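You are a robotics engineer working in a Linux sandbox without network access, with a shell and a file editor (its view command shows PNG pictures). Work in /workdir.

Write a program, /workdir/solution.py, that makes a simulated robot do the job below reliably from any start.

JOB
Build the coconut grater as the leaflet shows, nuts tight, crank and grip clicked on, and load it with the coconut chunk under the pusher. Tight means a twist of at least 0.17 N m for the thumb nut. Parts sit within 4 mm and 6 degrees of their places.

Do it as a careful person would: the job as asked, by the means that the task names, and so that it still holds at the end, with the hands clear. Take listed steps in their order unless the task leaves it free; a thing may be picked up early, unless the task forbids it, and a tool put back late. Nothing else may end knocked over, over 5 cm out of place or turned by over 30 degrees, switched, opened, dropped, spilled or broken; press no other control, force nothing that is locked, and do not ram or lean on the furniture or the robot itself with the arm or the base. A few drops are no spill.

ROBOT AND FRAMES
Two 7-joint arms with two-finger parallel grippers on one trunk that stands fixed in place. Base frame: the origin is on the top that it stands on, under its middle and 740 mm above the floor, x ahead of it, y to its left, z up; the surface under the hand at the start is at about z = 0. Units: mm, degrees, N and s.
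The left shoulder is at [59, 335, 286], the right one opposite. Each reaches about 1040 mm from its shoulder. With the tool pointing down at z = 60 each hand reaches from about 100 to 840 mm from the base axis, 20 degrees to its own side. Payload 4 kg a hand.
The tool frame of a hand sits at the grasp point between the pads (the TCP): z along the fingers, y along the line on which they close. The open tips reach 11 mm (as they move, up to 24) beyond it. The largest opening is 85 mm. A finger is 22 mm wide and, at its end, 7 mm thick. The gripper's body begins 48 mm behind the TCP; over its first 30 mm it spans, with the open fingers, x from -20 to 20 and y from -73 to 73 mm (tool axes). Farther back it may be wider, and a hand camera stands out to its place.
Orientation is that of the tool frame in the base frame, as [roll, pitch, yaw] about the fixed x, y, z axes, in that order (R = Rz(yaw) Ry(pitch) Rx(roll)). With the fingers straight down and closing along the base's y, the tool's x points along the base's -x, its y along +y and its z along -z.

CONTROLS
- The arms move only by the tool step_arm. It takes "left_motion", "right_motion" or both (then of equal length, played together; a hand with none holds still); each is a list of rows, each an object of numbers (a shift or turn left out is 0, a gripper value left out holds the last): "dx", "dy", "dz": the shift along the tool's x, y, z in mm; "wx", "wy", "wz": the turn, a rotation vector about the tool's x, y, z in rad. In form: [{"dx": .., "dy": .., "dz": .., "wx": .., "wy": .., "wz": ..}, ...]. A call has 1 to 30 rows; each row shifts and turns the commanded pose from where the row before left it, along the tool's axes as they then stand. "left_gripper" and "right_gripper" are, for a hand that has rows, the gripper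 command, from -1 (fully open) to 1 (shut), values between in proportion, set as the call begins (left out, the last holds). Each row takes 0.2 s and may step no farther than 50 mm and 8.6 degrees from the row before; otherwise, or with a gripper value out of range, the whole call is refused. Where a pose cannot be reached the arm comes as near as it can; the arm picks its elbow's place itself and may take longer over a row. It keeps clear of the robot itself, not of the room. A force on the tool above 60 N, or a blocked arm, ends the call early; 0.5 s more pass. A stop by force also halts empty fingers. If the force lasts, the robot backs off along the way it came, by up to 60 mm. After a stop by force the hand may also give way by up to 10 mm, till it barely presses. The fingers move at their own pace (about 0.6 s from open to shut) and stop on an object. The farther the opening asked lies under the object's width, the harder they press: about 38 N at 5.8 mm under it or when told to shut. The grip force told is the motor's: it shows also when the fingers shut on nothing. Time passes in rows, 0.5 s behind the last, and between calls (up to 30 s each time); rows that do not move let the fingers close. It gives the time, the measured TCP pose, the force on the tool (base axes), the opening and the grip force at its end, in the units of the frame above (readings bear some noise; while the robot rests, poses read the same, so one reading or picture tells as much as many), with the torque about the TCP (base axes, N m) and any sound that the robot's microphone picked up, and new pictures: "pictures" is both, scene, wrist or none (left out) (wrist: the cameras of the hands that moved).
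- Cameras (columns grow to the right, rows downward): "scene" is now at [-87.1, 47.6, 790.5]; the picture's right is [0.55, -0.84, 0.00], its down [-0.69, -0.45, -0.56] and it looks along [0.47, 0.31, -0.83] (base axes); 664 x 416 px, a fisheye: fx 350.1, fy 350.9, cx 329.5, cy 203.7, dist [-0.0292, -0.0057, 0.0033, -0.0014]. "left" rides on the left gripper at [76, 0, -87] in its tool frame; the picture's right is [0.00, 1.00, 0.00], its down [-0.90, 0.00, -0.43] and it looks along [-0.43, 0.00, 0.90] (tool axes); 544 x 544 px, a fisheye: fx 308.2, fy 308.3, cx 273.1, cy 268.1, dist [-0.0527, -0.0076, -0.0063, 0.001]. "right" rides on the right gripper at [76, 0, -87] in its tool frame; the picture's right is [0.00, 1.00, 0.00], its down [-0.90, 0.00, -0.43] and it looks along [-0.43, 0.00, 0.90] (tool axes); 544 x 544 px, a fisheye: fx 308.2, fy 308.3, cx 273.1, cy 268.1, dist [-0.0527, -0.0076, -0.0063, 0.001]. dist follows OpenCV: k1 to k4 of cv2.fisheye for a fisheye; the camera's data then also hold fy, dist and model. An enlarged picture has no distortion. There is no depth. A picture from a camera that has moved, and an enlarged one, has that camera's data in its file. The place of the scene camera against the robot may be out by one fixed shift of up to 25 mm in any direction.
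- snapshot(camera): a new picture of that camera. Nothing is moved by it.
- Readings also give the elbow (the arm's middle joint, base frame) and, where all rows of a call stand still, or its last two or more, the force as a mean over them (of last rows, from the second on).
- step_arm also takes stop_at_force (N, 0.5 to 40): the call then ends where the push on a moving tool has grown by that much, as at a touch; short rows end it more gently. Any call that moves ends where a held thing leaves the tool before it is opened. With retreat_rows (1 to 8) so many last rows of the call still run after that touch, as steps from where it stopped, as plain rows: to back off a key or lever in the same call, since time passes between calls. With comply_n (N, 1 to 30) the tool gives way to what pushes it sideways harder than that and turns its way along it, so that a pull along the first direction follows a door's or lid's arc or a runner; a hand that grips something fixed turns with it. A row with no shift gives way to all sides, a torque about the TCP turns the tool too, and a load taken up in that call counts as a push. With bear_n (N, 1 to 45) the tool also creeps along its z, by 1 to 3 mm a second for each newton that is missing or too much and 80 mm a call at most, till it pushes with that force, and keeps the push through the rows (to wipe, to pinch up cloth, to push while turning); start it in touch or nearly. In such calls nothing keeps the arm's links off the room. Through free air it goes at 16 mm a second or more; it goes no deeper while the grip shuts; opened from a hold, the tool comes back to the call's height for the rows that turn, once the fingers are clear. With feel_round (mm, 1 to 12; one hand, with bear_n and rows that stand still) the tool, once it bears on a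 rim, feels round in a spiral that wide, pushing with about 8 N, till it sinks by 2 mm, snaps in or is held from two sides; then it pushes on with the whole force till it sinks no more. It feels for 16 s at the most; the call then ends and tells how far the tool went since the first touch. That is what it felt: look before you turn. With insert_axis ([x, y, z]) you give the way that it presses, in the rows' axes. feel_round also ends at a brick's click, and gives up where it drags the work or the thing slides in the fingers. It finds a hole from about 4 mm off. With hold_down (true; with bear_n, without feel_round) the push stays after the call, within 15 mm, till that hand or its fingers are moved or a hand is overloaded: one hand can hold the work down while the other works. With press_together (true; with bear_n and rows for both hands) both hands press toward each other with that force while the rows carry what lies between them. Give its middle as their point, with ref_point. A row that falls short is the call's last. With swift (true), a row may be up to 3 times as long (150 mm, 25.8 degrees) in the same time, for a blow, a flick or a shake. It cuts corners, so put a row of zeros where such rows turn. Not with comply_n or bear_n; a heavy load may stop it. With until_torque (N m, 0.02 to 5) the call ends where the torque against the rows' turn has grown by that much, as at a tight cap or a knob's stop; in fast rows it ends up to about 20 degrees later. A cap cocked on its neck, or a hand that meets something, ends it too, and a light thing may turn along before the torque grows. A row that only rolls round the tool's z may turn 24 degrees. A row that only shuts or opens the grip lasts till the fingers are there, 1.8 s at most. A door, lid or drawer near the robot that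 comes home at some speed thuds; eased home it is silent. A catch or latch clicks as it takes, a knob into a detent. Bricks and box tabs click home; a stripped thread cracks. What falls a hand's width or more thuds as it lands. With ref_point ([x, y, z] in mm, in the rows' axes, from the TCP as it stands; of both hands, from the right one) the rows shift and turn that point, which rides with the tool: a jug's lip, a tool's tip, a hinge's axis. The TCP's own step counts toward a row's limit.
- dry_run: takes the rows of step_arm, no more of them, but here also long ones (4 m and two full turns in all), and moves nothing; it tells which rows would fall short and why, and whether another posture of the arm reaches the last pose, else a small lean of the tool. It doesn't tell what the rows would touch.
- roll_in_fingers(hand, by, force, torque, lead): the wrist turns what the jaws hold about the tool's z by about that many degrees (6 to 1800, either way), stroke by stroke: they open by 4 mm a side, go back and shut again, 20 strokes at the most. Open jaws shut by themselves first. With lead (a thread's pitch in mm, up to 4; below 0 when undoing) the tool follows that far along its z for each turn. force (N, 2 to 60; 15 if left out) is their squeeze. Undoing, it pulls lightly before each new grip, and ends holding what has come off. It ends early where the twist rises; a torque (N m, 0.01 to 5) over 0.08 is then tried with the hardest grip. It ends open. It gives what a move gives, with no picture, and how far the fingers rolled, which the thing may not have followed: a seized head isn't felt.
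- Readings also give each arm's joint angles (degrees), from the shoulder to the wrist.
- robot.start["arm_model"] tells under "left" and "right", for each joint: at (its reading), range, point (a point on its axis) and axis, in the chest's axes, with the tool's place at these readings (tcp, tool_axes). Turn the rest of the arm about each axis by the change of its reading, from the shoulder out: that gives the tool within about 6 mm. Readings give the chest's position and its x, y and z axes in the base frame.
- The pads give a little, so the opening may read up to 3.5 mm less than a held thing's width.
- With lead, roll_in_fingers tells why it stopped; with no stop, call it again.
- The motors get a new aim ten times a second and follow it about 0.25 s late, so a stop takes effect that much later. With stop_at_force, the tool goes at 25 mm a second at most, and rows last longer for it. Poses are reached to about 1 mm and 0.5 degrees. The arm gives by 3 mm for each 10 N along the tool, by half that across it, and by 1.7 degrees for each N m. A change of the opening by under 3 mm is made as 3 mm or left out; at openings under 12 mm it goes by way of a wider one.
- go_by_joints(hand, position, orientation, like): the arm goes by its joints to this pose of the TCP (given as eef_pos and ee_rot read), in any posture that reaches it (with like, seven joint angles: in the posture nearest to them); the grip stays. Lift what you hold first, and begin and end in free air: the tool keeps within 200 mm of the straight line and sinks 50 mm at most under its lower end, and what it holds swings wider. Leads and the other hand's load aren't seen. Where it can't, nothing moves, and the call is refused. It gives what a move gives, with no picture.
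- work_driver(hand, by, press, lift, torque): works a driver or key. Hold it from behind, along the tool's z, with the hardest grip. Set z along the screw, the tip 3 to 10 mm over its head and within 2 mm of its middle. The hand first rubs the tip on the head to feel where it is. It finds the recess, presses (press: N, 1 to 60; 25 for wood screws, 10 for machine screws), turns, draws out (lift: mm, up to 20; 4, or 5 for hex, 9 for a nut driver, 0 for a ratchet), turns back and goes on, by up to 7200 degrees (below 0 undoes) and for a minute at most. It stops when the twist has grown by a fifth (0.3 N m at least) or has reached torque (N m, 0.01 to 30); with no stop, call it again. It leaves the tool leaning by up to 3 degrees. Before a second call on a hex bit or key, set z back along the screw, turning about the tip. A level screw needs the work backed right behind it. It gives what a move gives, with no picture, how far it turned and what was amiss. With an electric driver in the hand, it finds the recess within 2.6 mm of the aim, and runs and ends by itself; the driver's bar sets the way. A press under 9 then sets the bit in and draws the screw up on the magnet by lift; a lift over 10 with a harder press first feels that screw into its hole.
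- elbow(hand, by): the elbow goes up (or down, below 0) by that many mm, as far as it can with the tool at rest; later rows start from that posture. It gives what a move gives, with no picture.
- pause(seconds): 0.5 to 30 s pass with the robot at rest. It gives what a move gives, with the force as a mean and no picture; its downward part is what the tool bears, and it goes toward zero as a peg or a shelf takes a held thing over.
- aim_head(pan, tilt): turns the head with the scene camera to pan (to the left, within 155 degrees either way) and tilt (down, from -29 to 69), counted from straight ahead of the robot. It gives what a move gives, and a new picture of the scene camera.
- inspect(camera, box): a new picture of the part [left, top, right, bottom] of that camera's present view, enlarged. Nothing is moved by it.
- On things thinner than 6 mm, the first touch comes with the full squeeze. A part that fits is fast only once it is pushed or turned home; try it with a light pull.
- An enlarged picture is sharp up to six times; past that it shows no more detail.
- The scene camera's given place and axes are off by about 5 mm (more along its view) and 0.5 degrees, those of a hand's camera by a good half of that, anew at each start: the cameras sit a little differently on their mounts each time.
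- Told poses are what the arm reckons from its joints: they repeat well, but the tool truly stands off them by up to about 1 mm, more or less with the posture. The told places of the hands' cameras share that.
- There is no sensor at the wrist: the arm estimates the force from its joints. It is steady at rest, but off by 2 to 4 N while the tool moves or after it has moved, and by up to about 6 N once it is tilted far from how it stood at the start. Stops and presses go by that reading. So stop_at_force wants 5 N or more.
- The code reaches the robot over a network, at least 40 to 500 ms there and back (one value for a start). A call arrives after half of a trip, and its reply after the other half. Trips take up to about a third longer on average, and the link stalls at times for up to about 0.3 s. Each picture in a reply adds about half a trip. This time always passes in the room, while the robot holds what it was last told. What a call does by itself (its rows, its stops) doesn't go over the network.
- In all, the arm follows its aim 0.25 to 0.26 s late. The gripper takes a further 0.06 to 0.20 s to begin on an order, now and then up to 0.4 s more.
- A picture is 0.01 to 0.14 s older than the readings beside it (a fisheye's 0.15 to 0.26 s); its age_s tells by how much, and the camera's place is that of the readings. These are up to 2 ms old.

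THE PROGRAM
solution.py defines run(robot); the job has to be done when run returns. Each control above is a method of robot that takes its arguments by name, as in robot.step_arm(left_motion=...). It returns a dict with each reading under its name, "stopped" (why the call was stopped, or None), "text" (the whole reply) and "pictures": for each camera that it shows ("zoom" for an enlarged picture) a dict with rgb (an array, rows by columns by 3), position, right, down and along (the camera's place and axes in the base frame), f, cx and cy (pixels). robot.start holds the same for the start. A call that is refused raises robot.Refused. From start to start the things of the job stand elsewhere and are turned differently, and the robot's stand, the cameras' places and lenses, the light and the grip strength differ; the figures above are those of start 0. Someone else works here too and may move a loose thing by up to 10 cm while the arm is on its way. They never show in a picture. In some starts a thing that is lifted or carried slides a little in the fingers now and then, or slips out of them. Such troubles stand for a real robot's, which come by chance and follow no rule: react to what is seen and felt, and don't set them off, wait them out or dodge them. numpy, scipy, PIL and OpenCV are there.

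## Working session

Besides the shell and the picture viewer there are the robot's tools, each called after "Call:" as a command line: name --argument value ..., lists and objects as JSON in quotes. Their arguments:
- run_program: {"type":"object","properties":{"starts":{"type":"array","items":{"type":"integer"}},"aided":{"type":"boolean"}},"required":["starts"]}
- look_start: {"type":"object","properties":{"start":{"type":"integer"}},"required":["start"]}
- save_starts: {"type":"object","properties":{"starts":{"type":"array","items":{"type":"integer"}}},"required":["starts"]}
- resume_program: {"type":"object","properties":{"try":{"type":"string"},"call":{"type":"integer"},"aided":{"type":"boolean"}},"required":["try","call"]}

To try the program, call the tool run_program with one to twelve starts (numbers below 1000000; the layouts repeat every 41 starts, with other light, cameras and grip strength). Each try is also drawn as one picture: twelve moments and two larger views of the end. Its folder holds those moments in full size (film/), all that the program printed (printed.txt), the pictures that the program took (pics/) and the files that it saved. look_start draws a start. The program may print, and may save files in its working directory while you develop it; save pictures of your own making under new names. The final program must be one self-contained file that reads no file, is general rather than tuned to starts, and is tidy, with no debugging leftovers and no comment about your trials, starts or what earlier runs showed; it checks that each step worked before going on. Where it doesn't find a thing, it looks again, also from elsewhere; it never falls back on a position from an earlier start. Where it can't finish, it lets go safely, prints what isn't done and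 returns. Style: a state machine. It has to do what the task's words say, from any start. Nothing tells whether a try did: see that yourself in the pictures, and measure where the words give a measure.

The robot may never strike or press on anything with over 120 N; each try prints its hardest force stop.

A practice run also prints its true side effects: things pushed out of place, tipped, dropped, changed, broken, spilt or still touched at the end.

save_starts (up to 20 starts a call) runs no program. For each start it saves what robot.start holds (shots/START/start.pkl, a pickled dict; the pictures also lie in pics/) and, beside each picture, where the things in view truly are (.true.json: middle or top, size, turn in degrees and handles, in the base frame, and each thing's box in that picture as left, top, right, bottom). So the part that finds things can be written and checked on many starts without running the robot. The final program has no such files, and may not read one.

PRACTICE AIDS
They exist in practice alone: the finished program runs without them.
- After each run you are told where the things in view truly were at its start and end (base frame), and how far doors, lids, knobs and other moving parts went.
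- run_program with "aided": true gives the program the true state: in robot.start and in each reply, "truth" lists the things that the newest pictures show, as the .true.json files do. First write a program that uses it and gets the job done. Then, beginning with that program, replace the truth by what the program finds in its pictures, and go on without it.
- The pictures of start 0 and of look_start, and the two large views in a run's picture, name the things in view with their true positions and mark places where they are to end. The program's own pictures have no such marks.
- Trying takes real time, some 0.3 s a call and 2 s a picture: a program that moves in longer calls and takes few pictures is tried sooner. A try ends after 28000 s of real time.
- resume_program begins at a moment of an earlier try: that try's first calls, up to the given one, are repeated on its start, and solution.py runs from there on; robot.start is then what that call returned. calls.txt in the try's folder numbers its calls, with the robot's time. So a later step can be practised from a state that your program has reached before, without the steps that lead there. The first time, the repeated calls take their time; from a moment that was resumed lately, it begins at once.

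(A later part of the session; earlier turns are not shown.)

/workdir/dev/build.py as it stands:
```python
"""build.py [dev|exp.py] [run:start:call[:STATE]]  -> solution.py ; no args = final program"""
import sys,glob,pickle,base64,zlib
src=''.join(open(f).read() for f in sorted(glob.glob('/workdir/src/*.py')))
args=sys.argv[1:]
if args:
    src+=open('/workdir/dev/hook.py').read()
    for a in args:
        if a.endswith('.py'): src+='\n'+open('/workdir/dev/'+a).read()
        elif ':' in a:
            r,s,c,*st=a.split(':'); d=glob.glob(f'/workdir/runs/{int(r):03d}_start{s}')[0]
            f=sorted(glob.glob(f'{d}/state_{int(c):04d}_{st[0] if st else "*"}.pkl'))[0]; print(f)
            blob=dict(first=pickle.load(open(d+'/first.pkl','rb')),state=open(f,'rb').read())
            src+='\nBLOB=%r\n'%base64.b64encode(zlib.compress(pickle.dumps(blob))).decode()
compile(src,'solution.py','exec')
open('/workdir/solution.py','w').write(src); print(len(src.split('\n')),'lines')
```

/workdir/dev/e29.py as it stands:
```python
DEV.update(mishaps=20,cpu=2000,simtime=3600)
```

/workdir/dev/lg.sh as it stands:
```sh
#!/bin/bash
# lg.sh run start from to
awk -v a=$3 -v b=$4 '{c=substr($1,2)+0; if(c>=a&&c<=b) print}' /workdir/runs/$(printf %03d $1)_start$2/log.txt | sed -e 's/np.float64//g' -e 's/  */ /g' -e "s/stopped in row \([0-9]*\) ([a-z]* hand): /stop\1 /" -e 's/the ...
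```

```bash
cd /workdir && dev/lg.sh 57 83 710 872 170 | grep -v "locate\|merit\|blob\|lag" | head -90
```

```text
[710 1694s] SEARCH 
[714 1701s] CHOOSE 
[714 1701s] APPROACH pusher 
[715 1709s] GRASP pusher left 12.2 [-0.32, 0.2, -0.93]
[720 1718s] step left 10 {'t_force': 10} [-26.6, -111.4, 31.9] F [0.7, 1.4, 0.4] w 45.9 0.1 
[721 1720s] step left 3 {'gripper': 1.0} [-26.2, -111.9, 31.9] F [1.0, 1.4, -0.2] w 32.1 41.0 
[721 1720s] LIFT pusher 
[723 1726s] CARRY pusher 
[726 1732s] SET_DOWN pusher left 10.7 [-0.37, -0.01, -0.93]
[729 1739s] step left 8 {'t_force': 7} [421.3, -126.3, 32.0] F [-1.0, 3.3, 2.1] w 32.1 40.8 
[734 1746s] CHOOSE 
[734 1746s] APPROACH pusher 
[741 1766s] GRASP pusher left 6.1 [0.87, -0.01, -0.5]
[746 1774s] step left 9 {'t_force': 10} [383.7, -127.0, 25.9] F [-0.8, 0.1, 0.9] w 45.6 0.1 
[747 1776s] step left 3 {'gripper': 1.0} [383.4, -127.1, 26.2] F [-0.9, 0.1, 1.2] w 32.1 41.1 
[747 1776s] LIFT pusher 
[749 1781s] step left 9 {} [383.3, -128.0, 209.9] F [-2.0, 1.5, -0.9] w 0.0 29.4 ['heard: thud', 'stop8 the held thing left the tool; the commanded pose is now the ']
[749 1781s] !! lift: the left arm did not get through (stop8 the held thing left the tool; the commanded pose is now the measured one)
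[749 1781s] RECOVER pusher 
[751 1784s] step left 1 {'t_force': 25} [382.4, -127.5, 211.1] F [-1.3, 1.8, 0.0] w 46.5 0.1 
[751 1784s] CHOOSE 
[751 1784s] SEARCH 
[763 1801s] propped pusher 0.40>0.60 tilt 175 err[ 68.2 199.4 18.7] y89.0 t90 #14
[763 1801s] CHOOSE 
[763 1801s] APPROACH pusher 
[766 1819s] GRASP pusher left 11.0 [0.71, -0.01, -0.71]
[771 1828s] step left 9 {'t_force': 10} [222.6, -175.3, 31.1] F [0.5, 2.1, -0.5] w 46.5 0.0 
[772 1830s] step left 3 {'gripper': 1.0} [222.4, -174.9, 30.9] F [0.8, 1.8, 0.3] w 32.1 40.7 
[772 1830s] LIFT pusher 
[774 1835s] CARRY pusher 
[776 1839s] go left dq 32 off 0.3 [ 62. 40. -35. 89. 40. 85. 52.] [226.1, -55.0, 180.5] ['heard: thud', 'stopped (left hand): the held thing left the tool; the commanded 
[776 1839s] !! carry: the left arm was stopped on its way (stopped (left hand): the held thing left the tool; the commanded pose is now the measured one)
[776 1839s] RECOVER pusher 
[777 1841s] CHOOSE 
[777 1841s] SEARCH 
[802 1909s] go right dq 70 off 4.5 [ 40. 7. -24. 91. -3. 80. 71.] [202.7, 6.7, 355.4] []
[805 1909s] propped pusher 0.37>0.54 tilt 167 err[338.7 65.6 18.7] y-40.0 t90 #26
[805 1909s] CHOOSE 
[805 1909s] STUDY 
[807 1916s] CHOOSE 
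[807 1916s] APPROACH pusher 
[809 1926s] NUDGE pusher 
[812 1933s] step right 10 {'t_force': 8} [-3.9, 72.9, 38.1] F [1.0, -2.9, -0.4] w 0.0 29.0 
[813 1938s] step right 17 {'t_force': 12} [64.6, 73.1, 38.3] F [0.2, -3.5, 1.1] w 0.0 29.3 
[814 1943s] step right 21 {'t_force': 25} [93.2, 91.9, 135.6] F [-1.1, -2.8, -1.3] w 0.0 28.7 
[814 1943s] CHOOSE 
[814 1943s] SEARCH 
[818 1945s] CHOOSE 
[818 1945s] APPROACH pusher 
[820 1954s] GRASP pusher right 16.0 [0.15, -0.35, -0.92]
[825 1963s] step right 9 {'t_force': 10} [92.2, 62.3, 32.2] F [-0.2, -0.9, -1.0] w 46.5 0.0 
[826 1964s] step right 3 {'gripper': 1.0} [92.1, 62.8, 32.4] F [-0.4, -0.4, -0.7] w 32.1 40.6 
[826 1964s] LIFT pusher 
[828 1970s] CARRY pusher 
[831 1980s] SET_DOWN pusher right 10.6 [-0.27, 0.28, -0.92]
[834 1986s] step right 8 {'t_force': 7} [312.2, 326.0, 32.7] F [0.5, -1.4, 3.7] w 32.1 40.8 
[839 1994s] CHOOSE 
[839 1994s] APPROACH pusher 
[840 1997s] GRASP pusher right 4.7 [-0.49, 0.51, -0.71]
[845 2006s] step right 10 {'t_force': 10} [326.8, 308.2, 30.5] F [1.9, 0.4, 0.6] w 45.6 0.0 
[846 2008s] step right 3 {'gripper': 1.0} [327.0, 308.4, 31.0] F [1.9, 0.4, 0.6] w 32.1 40.6 
[846 2008s] LIFT pusher 
[848 2013s] CARRY pusher 
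[853 2030s] ALIGN pusher right 2.4 [-0.17, 0.68, -0.71]
[856 2030s] INSERT pusher 
[858 2039s] step right 14 {'t_force': 8} [379.8, 40.7, 255.3] F [3.6, 3.4, 6.1] w 32.1 40.6 
[858 2039s] RELEASE pusher 
[862 2047s] VERIFY pusher 
[863 2047s] CHOOSE 
[863 2047s] FINISH pusher 
[865 2056s] !! The grater is built and loaded.
[865 2056s] end; cpu 25 s
[866 2056s] audit bowl[1,1,0] y35 t0 post[-1,1,0] y0 t0 pin[0,-1,0] y0 t3 cradle[0,1,0] y0 t0 drum[1,1,1] y90 t90 hood[-1,1,1] y0 t0 nut[0,1,1] y54 t0 nut[-1,1,1] y80 t0 
```

```bash
cd /workdir && for r in 045 048 049 052 056; do for d in runs/${r}_*; do s=$(awk '/LIFT/{p=$4" "$5; n++} /left the tool|has left the fingers/{ if ($3=="!!") printf "%s@%s; ", p, $1} END{printf "(lifts %d)", n}' $d/log.txt); echo "$(basename $d): $s"; done; done | grep "@"; grep -n "pusher" src/c_parts.py; sed -n '/def make_kinds/,$p' src/c_parts.py | grep -n -A12 "pusher"
```

```text
048_start18: post @[171; (lifts 6)
056_start107: coconut chunk@[679; (lifts 17)
056_start83: crank @[520; pusher @[688; pusher @[709; (lifts 16)
056_start88: crank @[496; (lifts 14)
056_start93: lock pin@[138; crank grip@[643; coconut chunk@[766; (lifts 18)
056_start94: thumb nut@[268; thumb nut@[286; crank grip@[643; (lifts 18)
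056_start96: thumb nut@[304; pusher @[700; (lifts 16)
279:        'pusher': Kind(
280:            'pusher', [('wood', 0)], 0.82,
98:        'pusher': Kind(
99:            'pusher', [('wood', 0)], 0.82,
100-            Shape([block((-16, -16, 0), (16, 16, 39.8)),
101-                   lathe([(0, 39.8), (8, 39.8), (8, 51), (14, 54), (14, 64), (8, 69), (0, 69)])]),
102-            [box((-16, -16, 0), (16, 16, 40)), rod(14, 40, 69)], about_z(4),
103-            grasps((0, 0, 40), -Z, X, 32, 7.5, leans)[::2] + all_round((0, 0, 24), X, 32)[::2]
104-            + all_round((0, 0, 34.5), Z, 69, 5, 360, 2),
105-            [-Z, X, Z]),
106-    }
107-
108-
```

```bash
cd /workdir && for r in 045 048 049 052 056; do for d in runs/${r}_*; do s=$(awk '/ LIFT /{p=$4 $5; n++} /heard: thud/{ printf "%s@%s ", p, $1} END{printf "(lifts %d)", n}' $d/log.txt); echo "$(basename $d): $s"; done; done | grep "@"; grep -h "left the tool\|left the fingers" runs/053_*/printed.txt | head -20
```

```text
045_start10: crankgrip@[800 (lifts 13)
045_start11: thumbnut@[384 (lifts 15)
045_start13: thumbnut@[260 (lifts 18)
045_start22: crankgrip@[623 (lifts 14)
045_start5: crankgrip@[604 (lifts 16)
045_start6: lockpin@[211 crankgrip@[720 (lifts 16)
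048_start16: thumbnut@[406 (lifts 12)
048_start18: post@[172 (lifts 6)
049_start18: crankgrip@[619 (lifts 12)
049_start20: graterdrum@[212 graterdrum@[262 (lifts 17)
049_start21: feedhood@[239 (lifts 16)
049_start26: graterdrum@[208 (lifts 6)
052_start52: thumbnut@[508 (lifts 24)
052_start56: graterdrum@[190 thumbnut@[281 thumbnut@[341 (lifts 21)
052_start59: crank@[622 coconutchunk@[765 (lifts 18)
056_start107: coconutchunk@[679 (lifts 17)
056_start83: pusher@[689 (lifts 16)
056_start88: crank@[496 (lifts 14)
lift: the right arm did not get through (stopped in row 7 (right hand): the held thing left the tool; the commanded pose is now the measured one)
lift: the left arm did not get through (stopped in row 6 (left hand): the held thing left the tool; the commanded pose is now the measured one)
carry: the left arm was stopped on its way (stopped (left hand): the held thing left the tool; the commanded pose is now the measured one)
lift: the right arm did not get through (stopped in row 4 (right hand): the held thing left the tool; the commanded pose is now the measured one)
lift: the left arm did not get through (stopped in row 6 (left hand): the held thing left the tool; the commanded pose is now the measured one)
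```

```bash
cd /workdir && cp -r src src_v16 && python3 dev/build.py dev e29.py
```

```text
3266 lines
```

Call:
run_program --starts '[98,99,100,101,102,103,104,105,106,108,109,112]' --aided true

```text
start 98: the program ran to its end; ended at 1302 s after 675 calls; force stops 0; side effects: none; picture: runs/058_start98/film.png
truly, at the start (base frame, mm): green grater base middle [410.0, 235.0, 23.0], turned -90.0 degrees; white catch bowl middle [430.0, 493.0, 21.0], turned -9.0 degrees; square post middle [522.0, 207.0, 51.0], turned 174.0 degrees; lock pin middle [297.0, 33.0, 9.0], turned 4.0 degrees; drum cradle middle [253.0, 389.0, 35.0], turned 74.0 degrees; grater drum middle [442.0, 64.0, 46.0], turned 173.0 degrees; feed hood middle [212.0, 487.0, 39.0], turned 93.0 degrees; coconut chunk middle [291.0, 303.0, 12.0], turned 100.0 degrees; wooden pusher middle [252.0, 195.0, 35.0], turned 46.0 degrees; thumb nut middle [224.0, 57.0, 12.0], turned 128.0 degrees; thumb nut middle [244.0, 106.0, 12.0], turned 115.0 degrees; grater crank middle [463.0, -20.0, 11.0], turned 12.0 degrees; crank grip middle [235.0, 291.0, 11.0], turned 174.0 degrees; rusty cone middle [450.0, -120.0, 26.0], turned -90.0 degrees; brass top nut middle [380.0, -120.0, 11.0], turned -90.0 degrees; pimento mill middle [400.0, -230.0, 81.0], turned -90.0 degrees
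truly, at the end (base frame, mm): green grater base middle [410.0, 235.0, 23.0], turned -90.0 degrees; white catch bowl middle [411.0, 269.0, 37.0], turned 18.0 degrees; square post middle [411.0, 196.0, 67.0], turned -90.0 degrees; lock pin middle [401.0, 195.0, 32.0], turned -89.0 degrees; drum cradle middle [411.0, 196.0, 136.0], turned -90.0 degrees; grater drum middle [411.0, 185.0, 151.0], turned -179.0 degrees; feed hood middle [410.0, 195.0, 190.0], turned -90.0 degrees; coconut chunk middle [410.0, 199.0, 187.0], turned 176.0 degrees; wooden pusher middle [409.0, 196.0, 234.0], turned 0.0 degrees; thumb nut middle [467.0, 197.0, 171.0], turned -136.0 degrees; thumb nut middle [355.0, 196.0, 171.0], turned -169.0 degrees; grater crank middle [412.0, 137.0, 117.0], turned 7.0 degrees; crank grip middle [413.0, 121.0, 82.0], turned -179.0 degrees
[576] carry: the right arm was stopped on its way (stopped (right hand): the held thing left the tool; the commanded pose is now the measured one)
[674] The grater is built and loaded.
drops 0

start 99: the program ran to its end; ended at 1441 s after 671 calls; force stops 0; side effects: none; picture: runs/058_start99/film.png
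truly, at the start (base frame, mm): green grater base middle [416.0, 209.0, 23.0], turned -93.0 degrees; white catch bowl middle [412.0, 404.0, 21.0], turned -114.0 degrees; square post middle [276.0, 252.0, 51.0], turned -48.0 degrees; lock pin middle [158.0, 86.0, 9.0], turned 180.0 degrees; drum cradle middle [171.0, 290.0, 35.0], turned -161.0 degrees; grater drum middle [477.0, -35.0, 46.0], turned 49.0 degrees; feed hood middle [228.0, 450.0, 39.0], turned -38.0 degrees; coconut chunk middle [434.0, 65.0, 12.0], turned -28.0 degrees; wooden pusher middle [315.0, 30.0, 35.0], turned -159.0 degrees; thumb nut middle [274.0, 200.0, 12.0], turned -143.0 degrees; thumb nut middle [180.0, -10.0, 12.0], turned 64.0 degrees; grater crank middle [371.0, -95.0, 11.0], turned 131.0 degrees; crank grip middle [286.0, 99.0, 11.0], turned -164.0 degrees; brass top nut middle [380.0, -170.0, 11.0], turned -90.0 degrees; rusty cone middle [450.0, -170.0, 26.0], turned -90.0 degrees; coconut grater leaflet middle [666.0, 217.0, 133.0], turned -92.0 degrees
truly, at the end (base frame, mm): green grater base middle [416.0, 209.0, 23.0], turned -93.0 degrees; white catch bowl middle [418.0, 241.0, 37.0], turned -55.0 degrees; square post middle [413.0, 169.0, 67.0], turned -93.0 degrees; lock pin middle [405.0, 169.0, 32.0], turned -93.0 degrees; drum cradle middle [414.0, 169.0, 136.0], turned -93.0 degrees; grater drum middle [412.0, 155.0, 151.0], turned 180.0 degrees; feed hood middle [413.0, 169.0, 190.0], turned -94.0 degrees; coconut chunk middle [408.0, 172.0, 188.0], turned -92.0 degrees; wooden pusher middle [413.0, 168.0, 234.0], turned 86.0 degrees; thumb nut middle [470.0, 166.0, 171.0], turned -174.0 degrees; thumb nut middle [358.0, 172.0, 171.0], turned 131.0 degrees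; grater crank middle [410.0, 107.0, 118.0], turned 1.0 degrees; crank grip middle [409.0, 91.0, 83.0], turned -4.0 degrees
[670] The grater is built and loaded.
drops 0

start 100: the program ran to its end; ended at 1690 s after 832 calls; force stops 0; side effects: none; picture: runs/058_start100/film.png
truly, at the start (base frame, mm): green grater base middle [377.0, 198.0, 23.0], turned -89.0 degrees; white catch bowl middle [442.0, 500.0, 21.0], turned 55.0 degrees; square post middle [502.0, 209.0, 51.0], turned 35.0 degrees; lock pin middle [250.0, 157.0, 9.0], turned -111.0 degrees; drum cradle middle [295.0, 354.0, 35.0], turned -87.0 degrees; grater drum middle [504.0, 74.0, 46.0], turned 100.0 degrees; feed hood middle [126.0, 200.0, 39.0], turned -4.0 degrees; coconut chunk middle [271.0, 423.0, 12.0], turned -12.0 degrees; wooden pusher middle [200.0, -49.0, 35.0], turned -148.0 degrees; thumb nut middle [301.0, -55.0, 12.0], turned -128.0 degrees; thumb nut middle [347.0, 19.0, 12.0], turned 12.0 degrees; grater crank middle [407.0, -34.0, 11.0], turned -109.0 degrees; crank grip middle [257.0, 85.0, 11.0], turned -93.0 degrees; brass top nut middle [380.0, -170.0, 11.0], turned -90.0 degrees; rusty cone middle [450.0, -170.0, 26.0], turned -90.0 degrees; scrap tin middle [260.0, -205.0, 11.0], turned -90.0 degrees
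truly, at the end (base frame, mm): green grater base middle [377.0, 198.0, 23.0], turned -89.0 degrees; white catch bowl middle [377.0, 231.0, 37.0], turned 142.0 degrees; square post middle [378.0, 158.0, 67.0], turned 91.0 degrees; lock pin middle [369.0, 157.0, 32.0], turned -89.0 degrees; drum cradle middle [378.0, 159.0, 136.0], turned -89.0 degrees; grater drum middle [378.0, 147.0, 151.0], turned -178.0 degrees; feed hood middle [377.0, 158.0, 190.0], turned -89.0 degrees; coconut chunk middle [382.0, 159.0, 188.0], turned 96.0 degrees; wooden pusher middle [377.0, 157.0, 234.0], turned -89.0 degrees; thumb nut middle [434.0, 160.0, 171.0], turned -98.0 degrees; thumb nut middle [322.0, 157.0, 171.0], turned -31.0 degrees; grater crank middle [378.0, 99.0, 117.0], turned 140.0 degrees; crank grip middle [378.0, 84.0, 82.0], turned -154.0 degrees
[249] lift: the left arm did not get through (stopped in row 7 (left hand): the held thing left the tool; the commanded pose is now the measured one)
[694] insert: the crank grip stopped 20 mm short of its seat
[718] insert: the crank grip stopped 22 mm short of its seat
[742] insert: the crank grip stopped 23 mm short of its seat
[830] The grater is built and loaded.
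drops 0

start 101: the program ran to its end; ended at 1579 s after 689 calls; force stops 0; side effects: none; picture: runs/058_start101/film.png
truly, at the start (base frame, mm): green grater base middle [245.0, 39.0, 23.0], turned 97.0 degrees; white catch bowl middle [443.0, 308.0, 21.0], turned -83.0 degrees; square post middle [387.0, 118.0, 51.0], turned -104.0 degrees; lock pin middle [279.0, -118.0, 9.0], turned -80.0 degrees; drum cradle middle [333.0, 201.0, 35.0], turned -88.0 degrees; grater drum middle [465.0, -37.0, 46.0], turned 92.0 degrees; feed hood middle [194.0, 344.0, 39.0], turned 108.0 degrees; coconut chunk middle [234.0, 236.0, 12.0], turned -156.0 degrees; wooden pusher middle [106.0, 19.0, 35.0], turned -22.0 degrees; thumb nut middle [90.0, 131.0, 12.0], turned 93.0 degrees; thumb nut middle [493.0, 109.0, 12.0], turned -72.0 degrees; grater crank middle [366.0, -195.0, 11.0], turned -38.0 degrees; crank grip middle [133.0, -168.0, 11.0], turned 116.0 degrees; coconut grater leaflet middle [634.0, 130.0, 133.0], turned -90.0 degrees; rusty cone middle [400.0, -270.0, 26.0], turned -90.0 degrees; brass top nut middle [330.0, -270.0, 11.0], turned -90.0 degrees
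truly, at the end (base frame, mm): green grater base middle [245.0, 39.0, 23.0], turned 97.0 degrees; white catch bowl middle [249.0, 7.0, 37.0], turned 77.0 degrees; square post middle [240.0, 79.0, 67.0], turned -83.0 degrees; lock pin middle [249.0, 81.0, 32.0], turned 98.0 degrees; drum cradle middle [240.0, 79.0, 136.0], turned 97.0 degrees; grater drum middle [238.0, 92.0, 151.0], turned -172.0 degrees; feed hood middle [240.0, 80.0, 190.0], turned 97.0 degrees; coconut chunk middle [243.0, 78.0, 188.0], turned -174.0 degrees; wooden pusher middle [238.0, 81.0, 234.0], turned 7.0 degrees; thumb nut middle [295.0, 86.0, 171.0], turned 25.0 degrees; thumb nut middle [184.0, 72.0, 171.0], turned 9.0 degrees; grater crank middle [230.0, 140.0, 118.0], turned -167.0 degrees; crank grip middle [227.0, 155.0, 82.0], turned 8.0 degrees
[200] carry: the left arm was stopped on its way (stopped (left hand): the held thing left the tool; the commanded pose is now the measured one)
[495] grasp: the crank is not where it was
[512] grasp: the crank or something beside it met the fingers
[688] The grater is built and loaded.
drops 0

start 102: the program ran to its end; ended at 1625 s after 746 calls; force stops 0; side effects: none; picture: runs/058_start102/film.png
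truly, at the start (base frame, mm): green grater base middle [348.0, 69.0, 23.0], turned -97.0 degrees; white catch bowl middle [411.0, 345.0, 21.0], turned -146.0 degrees; square post middle [415.0, 238.0, 51.0], turned 72.0 degrees; lock pin middle [227.0, -62.0, 9.0], turned 148.0 degrees; drum cradle middle [174.0, 209.0, 35.0], turned -86.0 degrees; grater drum middle [318.0, -126.0, 46.0], turned -142.0 degrees; feed hood middle [211.0, 365.0, 39.0], turned -7.0 degrees; coconut chunk middle [98.0, 27.0, 12.0], turned 72.0 degrees; wooden pusher middle [148.0, -115.0, 35.0], turned 125.0 degrees; thumb nut middle [151.0, 123.0, 12.0], turned 72.0 degrees; thumb nut middle [139.0, -31.0, 12.0], turned -131.0 degrees; grater crank middle [470.0, 14.0, 11.0], turned -76.0 degrees; crank grip middle [227.0, 72.0, 11.0], turned 67.0 degrees; rusty cone middle [400.0, -270.0, 26.0], turned -90.0 degrees; coconut grater leaflet middle [634.0, 130.0, 133.0], turned -90.0 degrees; brass top nut middle [330.0, -270.0, 11.0], turned -90.0 degrees
truly, at the end (base frame, mm): green grater base middle [348.0, 69.0, 23.0], turned -97.0 degrees; white catch bowl middle [351.0, 101.0, 37.0], turned -94.0 degrees; square post middle [343.0, 29.0, 67.0], turned 83.0 degrees; lock pin middle [333.0, 30.0, 32.0], turned -98.0 degrees; drum cradle middle [343.0, 29.0, 136.0], turned -97.0 degrees; grater drum middle [342.0, 18.0, 151.0], turned 173.0 degrees; feed hood middle [343.0, 29.0, 190.0], turned -97.0 degrees; coconut chunk middle [344.0, 33.0, 187.0], turned -97.0 degrees; wooden pusher middle [342.0, 29.0, 234.0], turned 173.0 degrees; thumb nut middle [288.0, 36.0, 171.0], turned -76.0 degrees; thumb nut middle [399.0, 22.0, 171.0], turned -120.0 degrees; grater crank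 middle [335.0, -30.0, 118.0], turned 168.0 degrees; crank grip middle [333.0, -45.0, 83.0], turned -7.0 degrees
[187] grasp: the grater drum is not where it was
[489] lift: the right arm did not get through (stopped in row 6 (right hand): the held thing left the tool; the commanded pose is now the measured one)
[663] lift: the left arm did not get through (stopped in row 5 (left hand): the held thing left the tool; the commanded pose is now the measured one)
[745] The grater is built and loaded.
drops 0

start 103: the program ran to its end; ended at 1337 s after 641 calls; force stops 0; side effects: none; picture: runs/058_start103/film.png
truly, at the start (base frame, mm): green grater base middle [399.0, 103.0, 23.0], turned -98.0 degrees; white catch bowl middle [430.0, 305.0, 21.0], turned 60.0 degrees; square post middle [505.0, 83.0, 51.0], turned -86.0 degrees; lock pin middle [123.0, 51.0, 9.0], turned 96.0 degrees; drum cradle middle [286.0, 284.0, 35.0], turned -98.0 degrees; grater drum middle [148.0, 114.0, 46.0], turned -95.0 degrees; feed hood middle [125.0, 236.0, 39.0], turned -95.0 degrees; coconut chunk middle [153.0, 339.0, 12.0], turned -128.0 degrees; wooden pusher middle [255.0, -163.0, 35.0], turned -59.0 degrees; thumb nut middle [315.0, -157.0, 12.0], turned 12.0 degrees; thumb nut middle [313.0, -97.0, 12.0], turned -147.0 degrees; grater crank middle [273.0, 60.0, 11.0], turned 91.0 degrees; crank grip middle [383.0, -61.0, 11.0], turned 78.0 degrees; pimento mill leaflet middle [634.0, -340.0, 133.0], turned -90.0 degrees; rusty cone middle [400.0, -270.0, 26.0], turned -90.0 degrees; coconut grater leaflet middle [634.0, 130.0, 133.0], turned -90.0 degrees
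truly, at the end (base frame, mm): green grater base middle [399.0, 103.0, 23.0], turned -98.0 degrees; white catch bowl middle [406.0, 135.0, 37.0], turned 82.0 degrees; square post middle [394.0, 63.0, 67.0], turned -98.0 degrees; lock pin middle [384.0, 64.0, 32.0], turned -98.0 degrees; drum cradle middle [394.0, 64.0, 136.0], turned -98.0 degrees; grater drum middle [392.0, 54.0, 151.0], turned 171.0 degrees; feed hood middle [394.0, 64.0, 190.0], turned -99.0 degrees; coconut chunk middle [398.0, 67.0, 187.0], turned 167.0 degrees; wooden pusher middle [395.0, 63.0, 234.0], turned 171.0 degrees; thumb nut middle [339.0, 72.0, 171.0], turned -15.0 degrees; thumb nut middle [450.0, 55.0, 171.0], turned -115.0 degrees; grater crank middle [386.0, 6.0, 117.0], turned 6.0 degrees; crank grip middle [384.0, -10.0, 82.0], turned -9.0 degrees
[640] The grater is built and loaded.
drops 0

start 104: the program ran to its end; ended at 1722 s after 812 calls; force stops 0; side effects: none; picture: runs/058_start104/film.png
truly, at the start (base frame, mm): green grater base middle [438.0, 191.0, 23.0], turned -105.0 degrees; white catch bowl middle [453.0, 472.0, 21.0], turned 97.0 degrees; square post middle [471.0, 382.0, 51.0], turned 94.0 degrees; lock pin middle [75.0, 101.0, 9.0], turned 34.0 degrees; drum cradle middle [240.0, 286.0, 35.0], turned -88.0 degrees; grater drum middle [354.0, 0.0, 46.0], turned -135.0 degrees; feed hood middle [284.0, 428.0, 39.0], turned 94.0 degrees; coconut chunk middle [524.0, 385.0, 12.0], turned -178.0 degrees; wooden pusher middle [416.0, -78.0, 35.0], turned 90.0 degrees; thumb nut middle [323.0, 169.0, 12.0], turned 108.0 degrees; thumb nut middle [428.0, -8.0, 12.0], turned 4.0 degrees; grater crank middle [252.0, 178.0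, 11.0], turned 93.0 degrees; crank grip middle [176.0, 175.0, 11.0], turned 32.0 degrees; rusty cone middle [450.0, -170.0, 26.0], turned -90.0 degrees; brass top nut middle [380.0, -170.0, 11.0], turned -90.0 degrees; scrap tin middle [260.0, -205.0, 11.0], turned -90.0 degrees
truly, at the end (base frame, mm): green grater base middle [438.0, 191.0, 23.0], turned -105.0 degrees; white catch bowl middle [446.0, 223.0, 37.0], turned 112.0 degrees; square post middle [428.0, 152.0, 67.0], turned 75.0 degrees; lock pin middle [418.0, 154.0, 32.0], turned -105.0 degrees; drum cradle middle [428.0, 153.0, 136.0], turned -105.0 degrees; grater drum middle [425.0, 139.0, 151.0], turned 165.0 degrees; feed hood middle [428.0, 152.0, 190.0], turned -105.0 degrees; coconut chunk middle [450.0, 225.0, 32.0], turned 82.0 degrees; wooden pusher middle [416.0, -78.0, 35.0], turned 90.0 degrees; thumb nut middle [374.0, 167.0, 171.0], turned 105.0 degrees; thumb nut middle [482.0, 138.0, 171.0], turned 87.0 degrees; grater crank middle [412.0, 93.0, 117.0], turned 107.0 degrees; crank grip middle [408.0, 79.0, 81.0], turned -18.0 degrees
[125] insert: the post stopped 30 mm short of its seat
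[149] lift: the left arm did not get through (stopped in row 8 (left hand): the held thing left the tool; the commanded pose is now the measured one)
[293] insert: the feed hood stopped 20 mm short of its seat
[664] carry: the left arm was stopped on its way (stopped (left hand): the held thing left the tool; the commanded pose is now the measured one)
[811] Not done: coconut chunk, pusher
drops 0

start 105: the program ran to its end; ended at 1303 s after 665 calls; force stops 0; side effects: none; picture: runs/058_start105/film.png
truly, at the start (base frame, mm): green grater base middle [443.0, 234.0, 23.0], turned -87.0 degrees; white catch bowl middle [468.0, 433.0, 21.0], turned -86.0 degrees; square post middle [494.0, 559.0, 51.0], turned -24.0 degrees; lock pin middle [428.0, -34.0, 9.0], turned 171.0 degrees; drum cradle middle [328.0, 409.0, 35.0], turned 98.0 degrees; grater drum middle [505.0, -34.0, 46.0], turned -36.0 degrees; feed hood middle [221.0, 503.0, 39.0], turned 103.0 degrees; coconut chunk middle [326.0, 192.0, 12.0], turned 75.0 degrees; wooden pusher middle [270.0, 311.0, 35.0], turned -108.0 degrees; thumb nut middle [322.0, 139.0, 12.0], turned -120.0 degrees; thumb nut middle [278.0, 256.0, 12.0], turned -81.0 degrees; grater crank middle [268.0, -16.0, 11.0], turned -26.0 degrees; crank grip middle [345.0, 75.0, 11.0], turned -33.0 degrees; brass top nut middle [380.0, -120.0, 11.0], turned -90.0 degrees; rusty cone middle [450.0, -120.0, 26.0], turned -90.0 degrees; coconut grater leaflet middle [666.0, 308.0, 133.0], turned -94.0 degrees
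truly, at the end (base frame, mm): green grater base middle [443.0, 234.0, 23.0], turned -87.0 degrees; white catch bowl middle [441.0, 267.0, 37.0], turned -55.0 degrees; square post middle [446.0, 194.0, 67.0], turned 93.0 degrees; lock pin middle [436.0, 193.0, 32.0], turned -88.0 degrees; drum cradle middle [446.0, 195.0, 136.0], turned -87.0 degrees; grater drum middle [446.0, 182.0, 151.0], turned -176.0 degrees; feed hood middle [445.0, 195.0, 190.0], turned -87.0 degrees; coconut chunk middle [447.0, 198.0, 188.0], turned 4.0 degrees; wooden pusher middle [447.0, 195.0, 234.0], turned 3.0 degrees; thumb nut middle [502.0, 198.0, 171.0], turned 6.0 degrees; thumb nut middle [390.0, 192.0, 171.0], turned 155.0 degrees; grater crank middle [449.0, 134.0, 117.0], turned 94.0 degrees; crank grip middle [450.0, 119.0, 82.0], turned 1.0 degrees
[186] grasp: the grater drum is not where it was
[664] The grater is built and loaded.
drops 0

start 106: the program ran to its end; ended at 1273 s after 670 calls; force stops 0; side effects: none; picture: runs/058_start106/film.png
truly, at the start (base frame, mm): green grater base middle [342.0, 197.0, 23.0], turned -88.0 degrees; white catch bowl middle [370.0, 473.0, 21.0], turned -151.0 degrees; square post middle [445.0, 284.0, 51.0], turned -35.0 degrees; lock pin middle [169.0, 362.0, 9.0], turned 7.0 degrees; drum cradle middle [315.0, 357.0, 35.0], turned -89.0 degrees; grater drum middle [308.0, 44.0, 46.0], turned -63.0 degrees; feed hood middle [177.0, 466.0, 39.0], turned 83.0 degrees; coconut chunk middle [433.0, 334.0, 12.0], turned -105.0 degrees; wooden pusher middle [105.0, -47.0, 35.0], turned -24.0 degrees; thumb nut middle [432.0, 9.0, 12.0], turned -102.0 degrees; thumb nut middle [227.0, 147.0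, 12.0], turned -146.0 degrees; grater crank middle [390.0, -90.0, 11.0], turned 161.0 degrees; crank grip middle [226.0, 19.0, 11.0], turned -95.0 degrees; coconut grater leaflet middle [584.0, 230.0, 133.0], turned -90.0 degrees; rusty cone middle [350.0, -170.0, 26.0], turned -90.0 degrees; pimento mill leaflet middle [584.0, -240.0, 133.0], turned -90.0 degrees
truly, at the end (base frame, mm): green grater base middle [342.0, 198.0, 23.0], turned -88.0 degrees; white catch bowl middle [341.0, 230.0, 37.0], turned -90.0 degrees; square post middle [344.0, 158.0, 67.0], turned -88.0 degrees; lock pin middle [335.0, 157.0, 32.0], turned -86.0 degrees; drum cradle middle [344.0, 159.0, 136.0], turned -88.0 degrees; grater drum middle [345.0, 144.0, 151.0], turned 3.0 degrees; feed hood middle [343.0, 158.0, 190.0], turned -88.0 degrees; coconut chunk middle [340.0, 158.0, 187.0], turned -82.0 degrees; wooden pusher middle [341.0, 157.0, 234.0], turned 2.0 degrees; thumb nut middle [400.0, 161.0, 171.0], turned -46.0 degrees; thumb nut middle [288.0, 156.0, 171.0], turned 114.0 degrees; grater crank middle [346.0, 97.0, 117.0], turned 148.0 degrees; crank grip middle [346.0, 81.0, 82.0], turned 1.0 degrees
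[160] insert: the lock pin stopped 48 mm short of its seat
[669] The grater is built and loaded.
drops 0

start 108: the program ran to its end; ended at 1356 s after 634 calls; force stops 0; side effects: none; picture: runs/058_start108/film.png
truly, at the start (base frame, mm): green grater base middle [407.0, 88.0, 23.0], turned -85.0 degrees; white catch bowl middle [462.0, 366.0, 21.0], turned -92.0 degrees; square post middle [84.0, 229.0, 51.0], turned -47.0 degrees; lock pin middle [455.0, -83.0, 9.0], turned 178.0 degrees; drum cradle middle [358.0, 256.0, 35.0], turned -97.0 degrees; grater drum middle [87.0, 50.0, 46.0], turned 96.0 degrees; feed hood middle [328.0, 358.0, 39.0], turned 112.0 degrees; coconut chunk middle [204.0, 366.0, 12.0], turned -90.0 degrees; wooden pusher middle [248.0, 88.0, 35.0], turned 40.0 degrees; thumb nut middle [254.0, -150.0, 12.0], turned 154.0 degrees; thumb nut middle [336.0, -46.0, 12.0], turned 93.0 degrees; grater crank middle [218.0, -62.0, 11.0], turned 43.0 degrees; crank grip middle [195.0, -158.0, 11.0], turned 77.0 degrees; coconut grater leaflet middle [634.0, 130.0, 133.0], turned -90.0 degrees; rusty cone middle [400.0, -270.0, 26.0], turned -90.0 degrees; brass top nut middle [330.0, -270.0, 11.0], turned -90.0 degrees
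truly, at the end (base frame, mm): green grater base middle [407.0, 88.0, 23.0], turned -85.0 degrees; white catch bowl middle [405.0, 119.0, 37.0], turned -55.0 degrees; square post middle [411.0, 47.0, 67.0], turned -85.0 degrees; lock pin middle [402.0, 46.0, 32.0], turned -85.0 degrees; drum cradle middle [411.0, 48.0, 136.0], turned -85.0 degrees; grater drum middle [413.0, 34.0, 151.0], turned 5.0 degrees; feed hood middle [411.0, 48.0, 190.0], turned -85.0 degrees; coconut chunk middle [407.0, 48.0, 187.0], turned -175.0 degrees; wooden pusher middle [409.0, 47.0, 234.0], turned 5.0 degrees; thumb nut middle [467.0, 53.0, 171.0], turned -130.0 degrees; thumb nut middle [356.0, 43.0, 171.0], turned 56.0 degrees; grater crank middle [417.0, -14.0, 117.0], turned 66.0 degrees; crank grip middle [419.0, -29.0, 82.0], turned -174.0 degrees
[633] The grater is built and loaded.
drops 0

start 109: the program ran to its end; ended at 1295 s after 685 calls; force stops 0; side effects: none; picture: runs/058_start109/film.png
truly, at the start (base frame, mm): green grater base middle [370.0, 300.0, 23.0], turned -88.0 degrees; white catch bowl middle [417.0, 489.0, 21.0], turned 132.0 degrees; square post middle [478.0, 386.0, 51.0], turned -175.0 degrees; lock pin middle [39.0, 131.0, 9.0], turned 171.0 degrees; drum cradle middle [211.0, 291.0, 35.0], turned 120.0 degrees; grater drum middle [410.0, 141.0, 46.0], turned -23.0 degrees; feed hood middle [206.0, 525.0, 39.0], turned 143.0 degrees; coconut chunk middle [224.0, 140.0, 12.0], turned -2.0 degrees; wooden pusher middle [487.0, 280.0, 35.0], turned 174.0 degrees; thumb nut middle [81.0, 231.0, 12.0], turned -131.0 degrees; thumb nut middle [458.0, 31.0, 12.0], turned 81.0 degrees; grater crank middle [273.0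, 44.0, 11.0], turned -47.0 degrees; crank grip middle [303.0, 162.0, 11.0], turned 142.0 degrees; rusty cone middle [400.0, -70.0, 26.0], turned -90.0 degrees; brass top nut middle [330.0, -70.0, 11.0], turned -90.0 degrees; pimento mill middle [350.0, -180.0, 81.0], turned -90.0 degrees
truly, at the end (base frame, mm): green grater base middle [370.0, 300.0, 23.0], turned -88.0 degrees; white catch bowl middle [370.0, 332.0, 37.0], turned 167.0 degrees; square post middle [372.0, 260.0, 67.0], turned -88.0 degrees; lock pin middle [363.0, 260.0, 32.0], turned -88.0 degrees; drum cradle middle [372.0, 261.0, 136.0], turned -88.0 degrees; grater drum middle [373.0, 246.0, 151.0], turned 2.0 degrees; feed hood middle [372.0, 260.0, 190.0], turned -88.0 degrees; coconut chunk middle [374.0, 259.0, 187.0], turned 0.0 degrees; wooden pusher middle [373.0, 259.0, 234.0], turned -177.0 degrees; thumb nut middle [428.0, 263.0, 171.0], turned -93.0 degrees; thumb nut middle [316.0, 259.0, 171.0], turned 37.0 degrees; grater crank middle [374.0, 198.0, 118.0], turned 136.0 degrees; crank grip middle [375.0, 182.0, 82.0], turned 2.0 degrees
[264] insert: the thumb nut stopped 8 mm short of its seat
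[276] insert: the thumb nut stopped 9 mm short of its seat
[684] The grater is built and loaded.
drops 0

start 112: the program ran to its end; ended at 1456 s after 699 calls; force stops 0; side effects: none; picture: runs/058_start112/film.png
truly, at the start (base frame, mm): green grater base middle [486.0, 153.0, 23.0], turned 91.0 degrees; white catch bowl middle [430.0, 424.0, 21.0], turned 7.0 degrees; square post middle [372.0, 180.0, 51.0], turned -80.0 degrees; lock pin middle [167.0, 200.0, 9.0], turned -68.0 degrees; drum cradle middle [374.0, 304.0, 35.0], turned 94.0 degrees; grater drum middle [320.0, 81.0, 46.0], turned 75.0 degrees; feed hood middle [279.0, 449.0, 39.0], turned 115.0 degrees; coconut chunk middle [129.0, 129.0, 12.0], turned -67.0 degrees; wooden pusher middle [132.0, -71.0, 35.0], turned -86.0 degrees; thumb nut middle [236.0, 315.0, 12.0], turned 72.0 degrees; thumb nut middle [326.0, 239.0, 12.0], turned -111.0 degrees; grater crank middle [384.0, -38.0, 11.0], turned 173.0 degrees; crank grip middle [287.0, 176.0, 11.0], turned 1.0 degrees; rusty cone middle [450.0, -170.0, 26.0], turned -90.0 degrees; brass top nut middle [380.0, -170.0, 11.0], turned -90.0 degrees; scrap tin middle [260.0, -205.0, 11.0], turned -90.0 degrees
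truly, at the end (base frame, mm): green grater base middle [456.0, 152.0, 23.0], turned 112.0 degrees; white catch bowl middle [470.0, 123.0, 37.0], turned 30.0 degrees; square post middle [441.0, 189.0, 67.0], turned -68.0 degrees; lock pin middle [449.0, 192.0, 32.0], turned 111.0 degrees; drum cradle middle [442.0, 189.0, 136.0], turned 112.0 degrees; grater drum middle [437.0, 201.0, 151.0], turned 22.0 degrees; feed hood middle [442.0, 190.0, 190.0], turned 112.0 degrees; coconut chunk middle [446.0, 194.0, 187.0], turned -156.0 degrees; wooden pusher middle [444.0, 191.0, 234.0], turned -158.0 degrees; thumb nut middle [390.0, 168.0, 171.0], turned 94.0 degrees; thumb nut middle [494.0, 211.0, 171.0], turned -165.0 degrees; grater crank middle [419.0, 246.0, 118.0], turned -129.0 degrees; crank grip middle [412.0, 261.0, 82.0], turned -160.0 degrees
[158] insert: the post stopped 29 mm short of its seat
[698] The grater is built and loaded.
drops 0
```

```bash
cd /workdir; dev/lg.sh 58 104 652 700 150 | head -60; ls runs/058_start104/state_06[5-9]*
```

```text
[654 1388s] GRASP coconut chunk left 1.5 [-0.0, -0.0, -1.0]
[656 1390s] locate chunk 0.98 d[ 0.3 -0.3 -0. ] r[0. 0. 1.9] err[ 0.3 -0.8 -0.2] y-178.0 t0 #194
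[658 1392s] locate chunk 0.99 d[ 0.1 0.3 -0.1] r[0. 0. 0.1] err[ 0.4 -0.5 -0.3] y-178.0 t0 #195
[659 1396s] step left 10 {'t_force': 10} [523.8, 384.0, 41.0] F [0.3, -1.2, -1.1] w 38.0 0.1 
[660 1397s] step left 3 {'gripper': 0.51} [524.0, 384.0, 41.5] F [0.4, -1.3, -0.8] w 23.9 11.3 
[660 1397s] LIFT coconut chunk 
[662 1402s] CARRY coconut chunk 
[663 1402s] locate chunk 0.95 d[ 0.5 -0.4 -2.1] r[-2. -0.3 0.2] err[0.9 0.3 0.8] y-178.0 t1 #196
[664 1406s] go left dq 58 off 12.0 [ 22. 12. -1. 90. 2. 77. -27.] [433.0, 179.6, 326.1] ['heard: thud', 'stopped (left hand): the held thing left the 
[664 1406s] !! carry: the left arm was stopped on its way (stopped (left hand): the held thing left the tool; the commanded pose is now the measured o
[664 1406s] RECOVER coconut chunk 
[665 1408s] CHOOSE 
[665 1408s] SEARCH 
[666 1410s] go left dq 12 off 4.1 [ 25. 0. -4. 100. 3. 74. -29.] [368.5, 180.1, 345.7] []
[669 1414s] locate chunk 0.72 d[ 0.9 1. -0.6] r[-1.5 1.7 -0.8] err[-21.3 -74.7 154.5] y82.0 t90 #197
[669 1414s] locate chunk 0.62 d[2.2 1.4 0.4] r[-2.3 3.3 1. ] err[-19.7 -74.3 161.5] y82.0 t90 #198
[669 1414s] locate chunk 0.75 d[0.7 1.8 0.1] r[-2.8 1.1 -1.1] err[-21.7 -73.9 167.3] y82.0 t90 #199
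[669 1414s] locate chunk 0.74 d[0.3 0.6 0.2] r[-0.7 0.6 -0.7] err[-22.3 -75.7 173.3] y82.0 t90 #200
[669 1414s] locate chunk 0.73 d[ 0.1 0.9 -0.2] r[-0.9 0.1 -0.9] err[-22.6 -75.5 178.9] y82.0 t90 #201
[669 1414s] locate chunk 0.73 d[-0.1 1.2 0.5] r[-1.4 -0.2 -1.3] err[-22.9 -75.3 185.6] y82.0 t90 #202
[669 1414s] merit 0.00
[671 1420s] go right dq 21 off 4.1 [ 8. 5. -4. 74. -20. 86. -12.] [455.6, -143.9, 486.8] []
[673 1422s] locate chunk 0.00 d[-0.1 -0.7 -1.1] r[ 0.5 -0.4 0.3] err[-22.7 -76.8 154. ] y82.0 t90 #203
[673 1422s] locate chunk 0.21 d[-0.2 -0.1 -0.1] r[ 0.2 -0.1 -0. ] err[-22.7 -76.4 161. ] y82.0 t90 #204
[673 1422s] locate chunk 0.33 d[-0.1 0.4 1. ] r[-0.3 -0.1 0.1] err[-22.8 -75.8 168.1] y82.0 t90 #205
[673 1422s] locate chunk 0.28 d[-0.1 -0. 0.1] r[-0.1 -0.2 0. ] err[-22.8 -76.5 173.2] y82.0 t90 #206
[673 1422s] locate chunk 0.59 d[0.9 0.8 0.3] r[-1.4 1.6 -0.1] err[-21.5 -75.6 179.4] y82.0 t90 #207
[673 1422s] locate chunk 0.38 d[ 1.1 0.2 -0.9] r[0.5 1.6 0.5] err[-21.3 -76.7 184.2] y82.0 t90 #208
[673 1422s] merit 0.00
[677 1431s] locate chunk 0.00 d[0. 0. 0.] r[-0. 0. -0.] err[-22.5 -76.1 155.1] y82.0 t90 #209
[677 1431s] locate chunk 0.11 d[0. 0. 0.] r[-0.3 0.1 0.3] err[-22.5 -76.1 161.1] y82.0 t90 #210
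[677 1431s] locate chunk 0.41 d[0.2 0.4 0.4] r[-0.8 0.2 0.8] err[-22.3 -75.7 167.5] y82.0 t90 #211
[677 1431s] locate chunk 0.29 d[0. 0.2 0.2] r[ 0. 0.1 -0.6] err[-22.6 -76.3 173.3] y82.0 t90 #212
[677 1431s] locate chunk 0.32 d[-0. -0.6 0.1] r[ 1.1 -0.1 -0.7] err[-22.8 -77.4 179.2] y82.0 t90 #213
[677 1431s] locate chunk 0.30 d[-0.7 -1.1 -0.6] r[ 1.9 -1.1 -1. ] err[-23.7 -78.2 184.5] y82.0 t90 #214
[677 1431s] merit 0.00
[687 1459s] blob [443. 178.] 21 none #215
[695 1477s] go left dq 46 off 5.6 [ -4. 1. -5. 97. 5. 77. -46.] [401.8, 349.9, 355.0] []
runs/058_start104/state_0650_VERIFY.pkl
runs/058_start104/state_0651_CHOOSE.pkl
runs/058_start104/state_0654_GRASP.pkl
runs/058_start104/state_0662_CARRY.pkl
runs/058_start104/state_0664_RECOVER.pkl
runs/058_start104/state_0665_CHOOSE.pkl
runs/058_start104/state_0665_SEARCH.pkl
```

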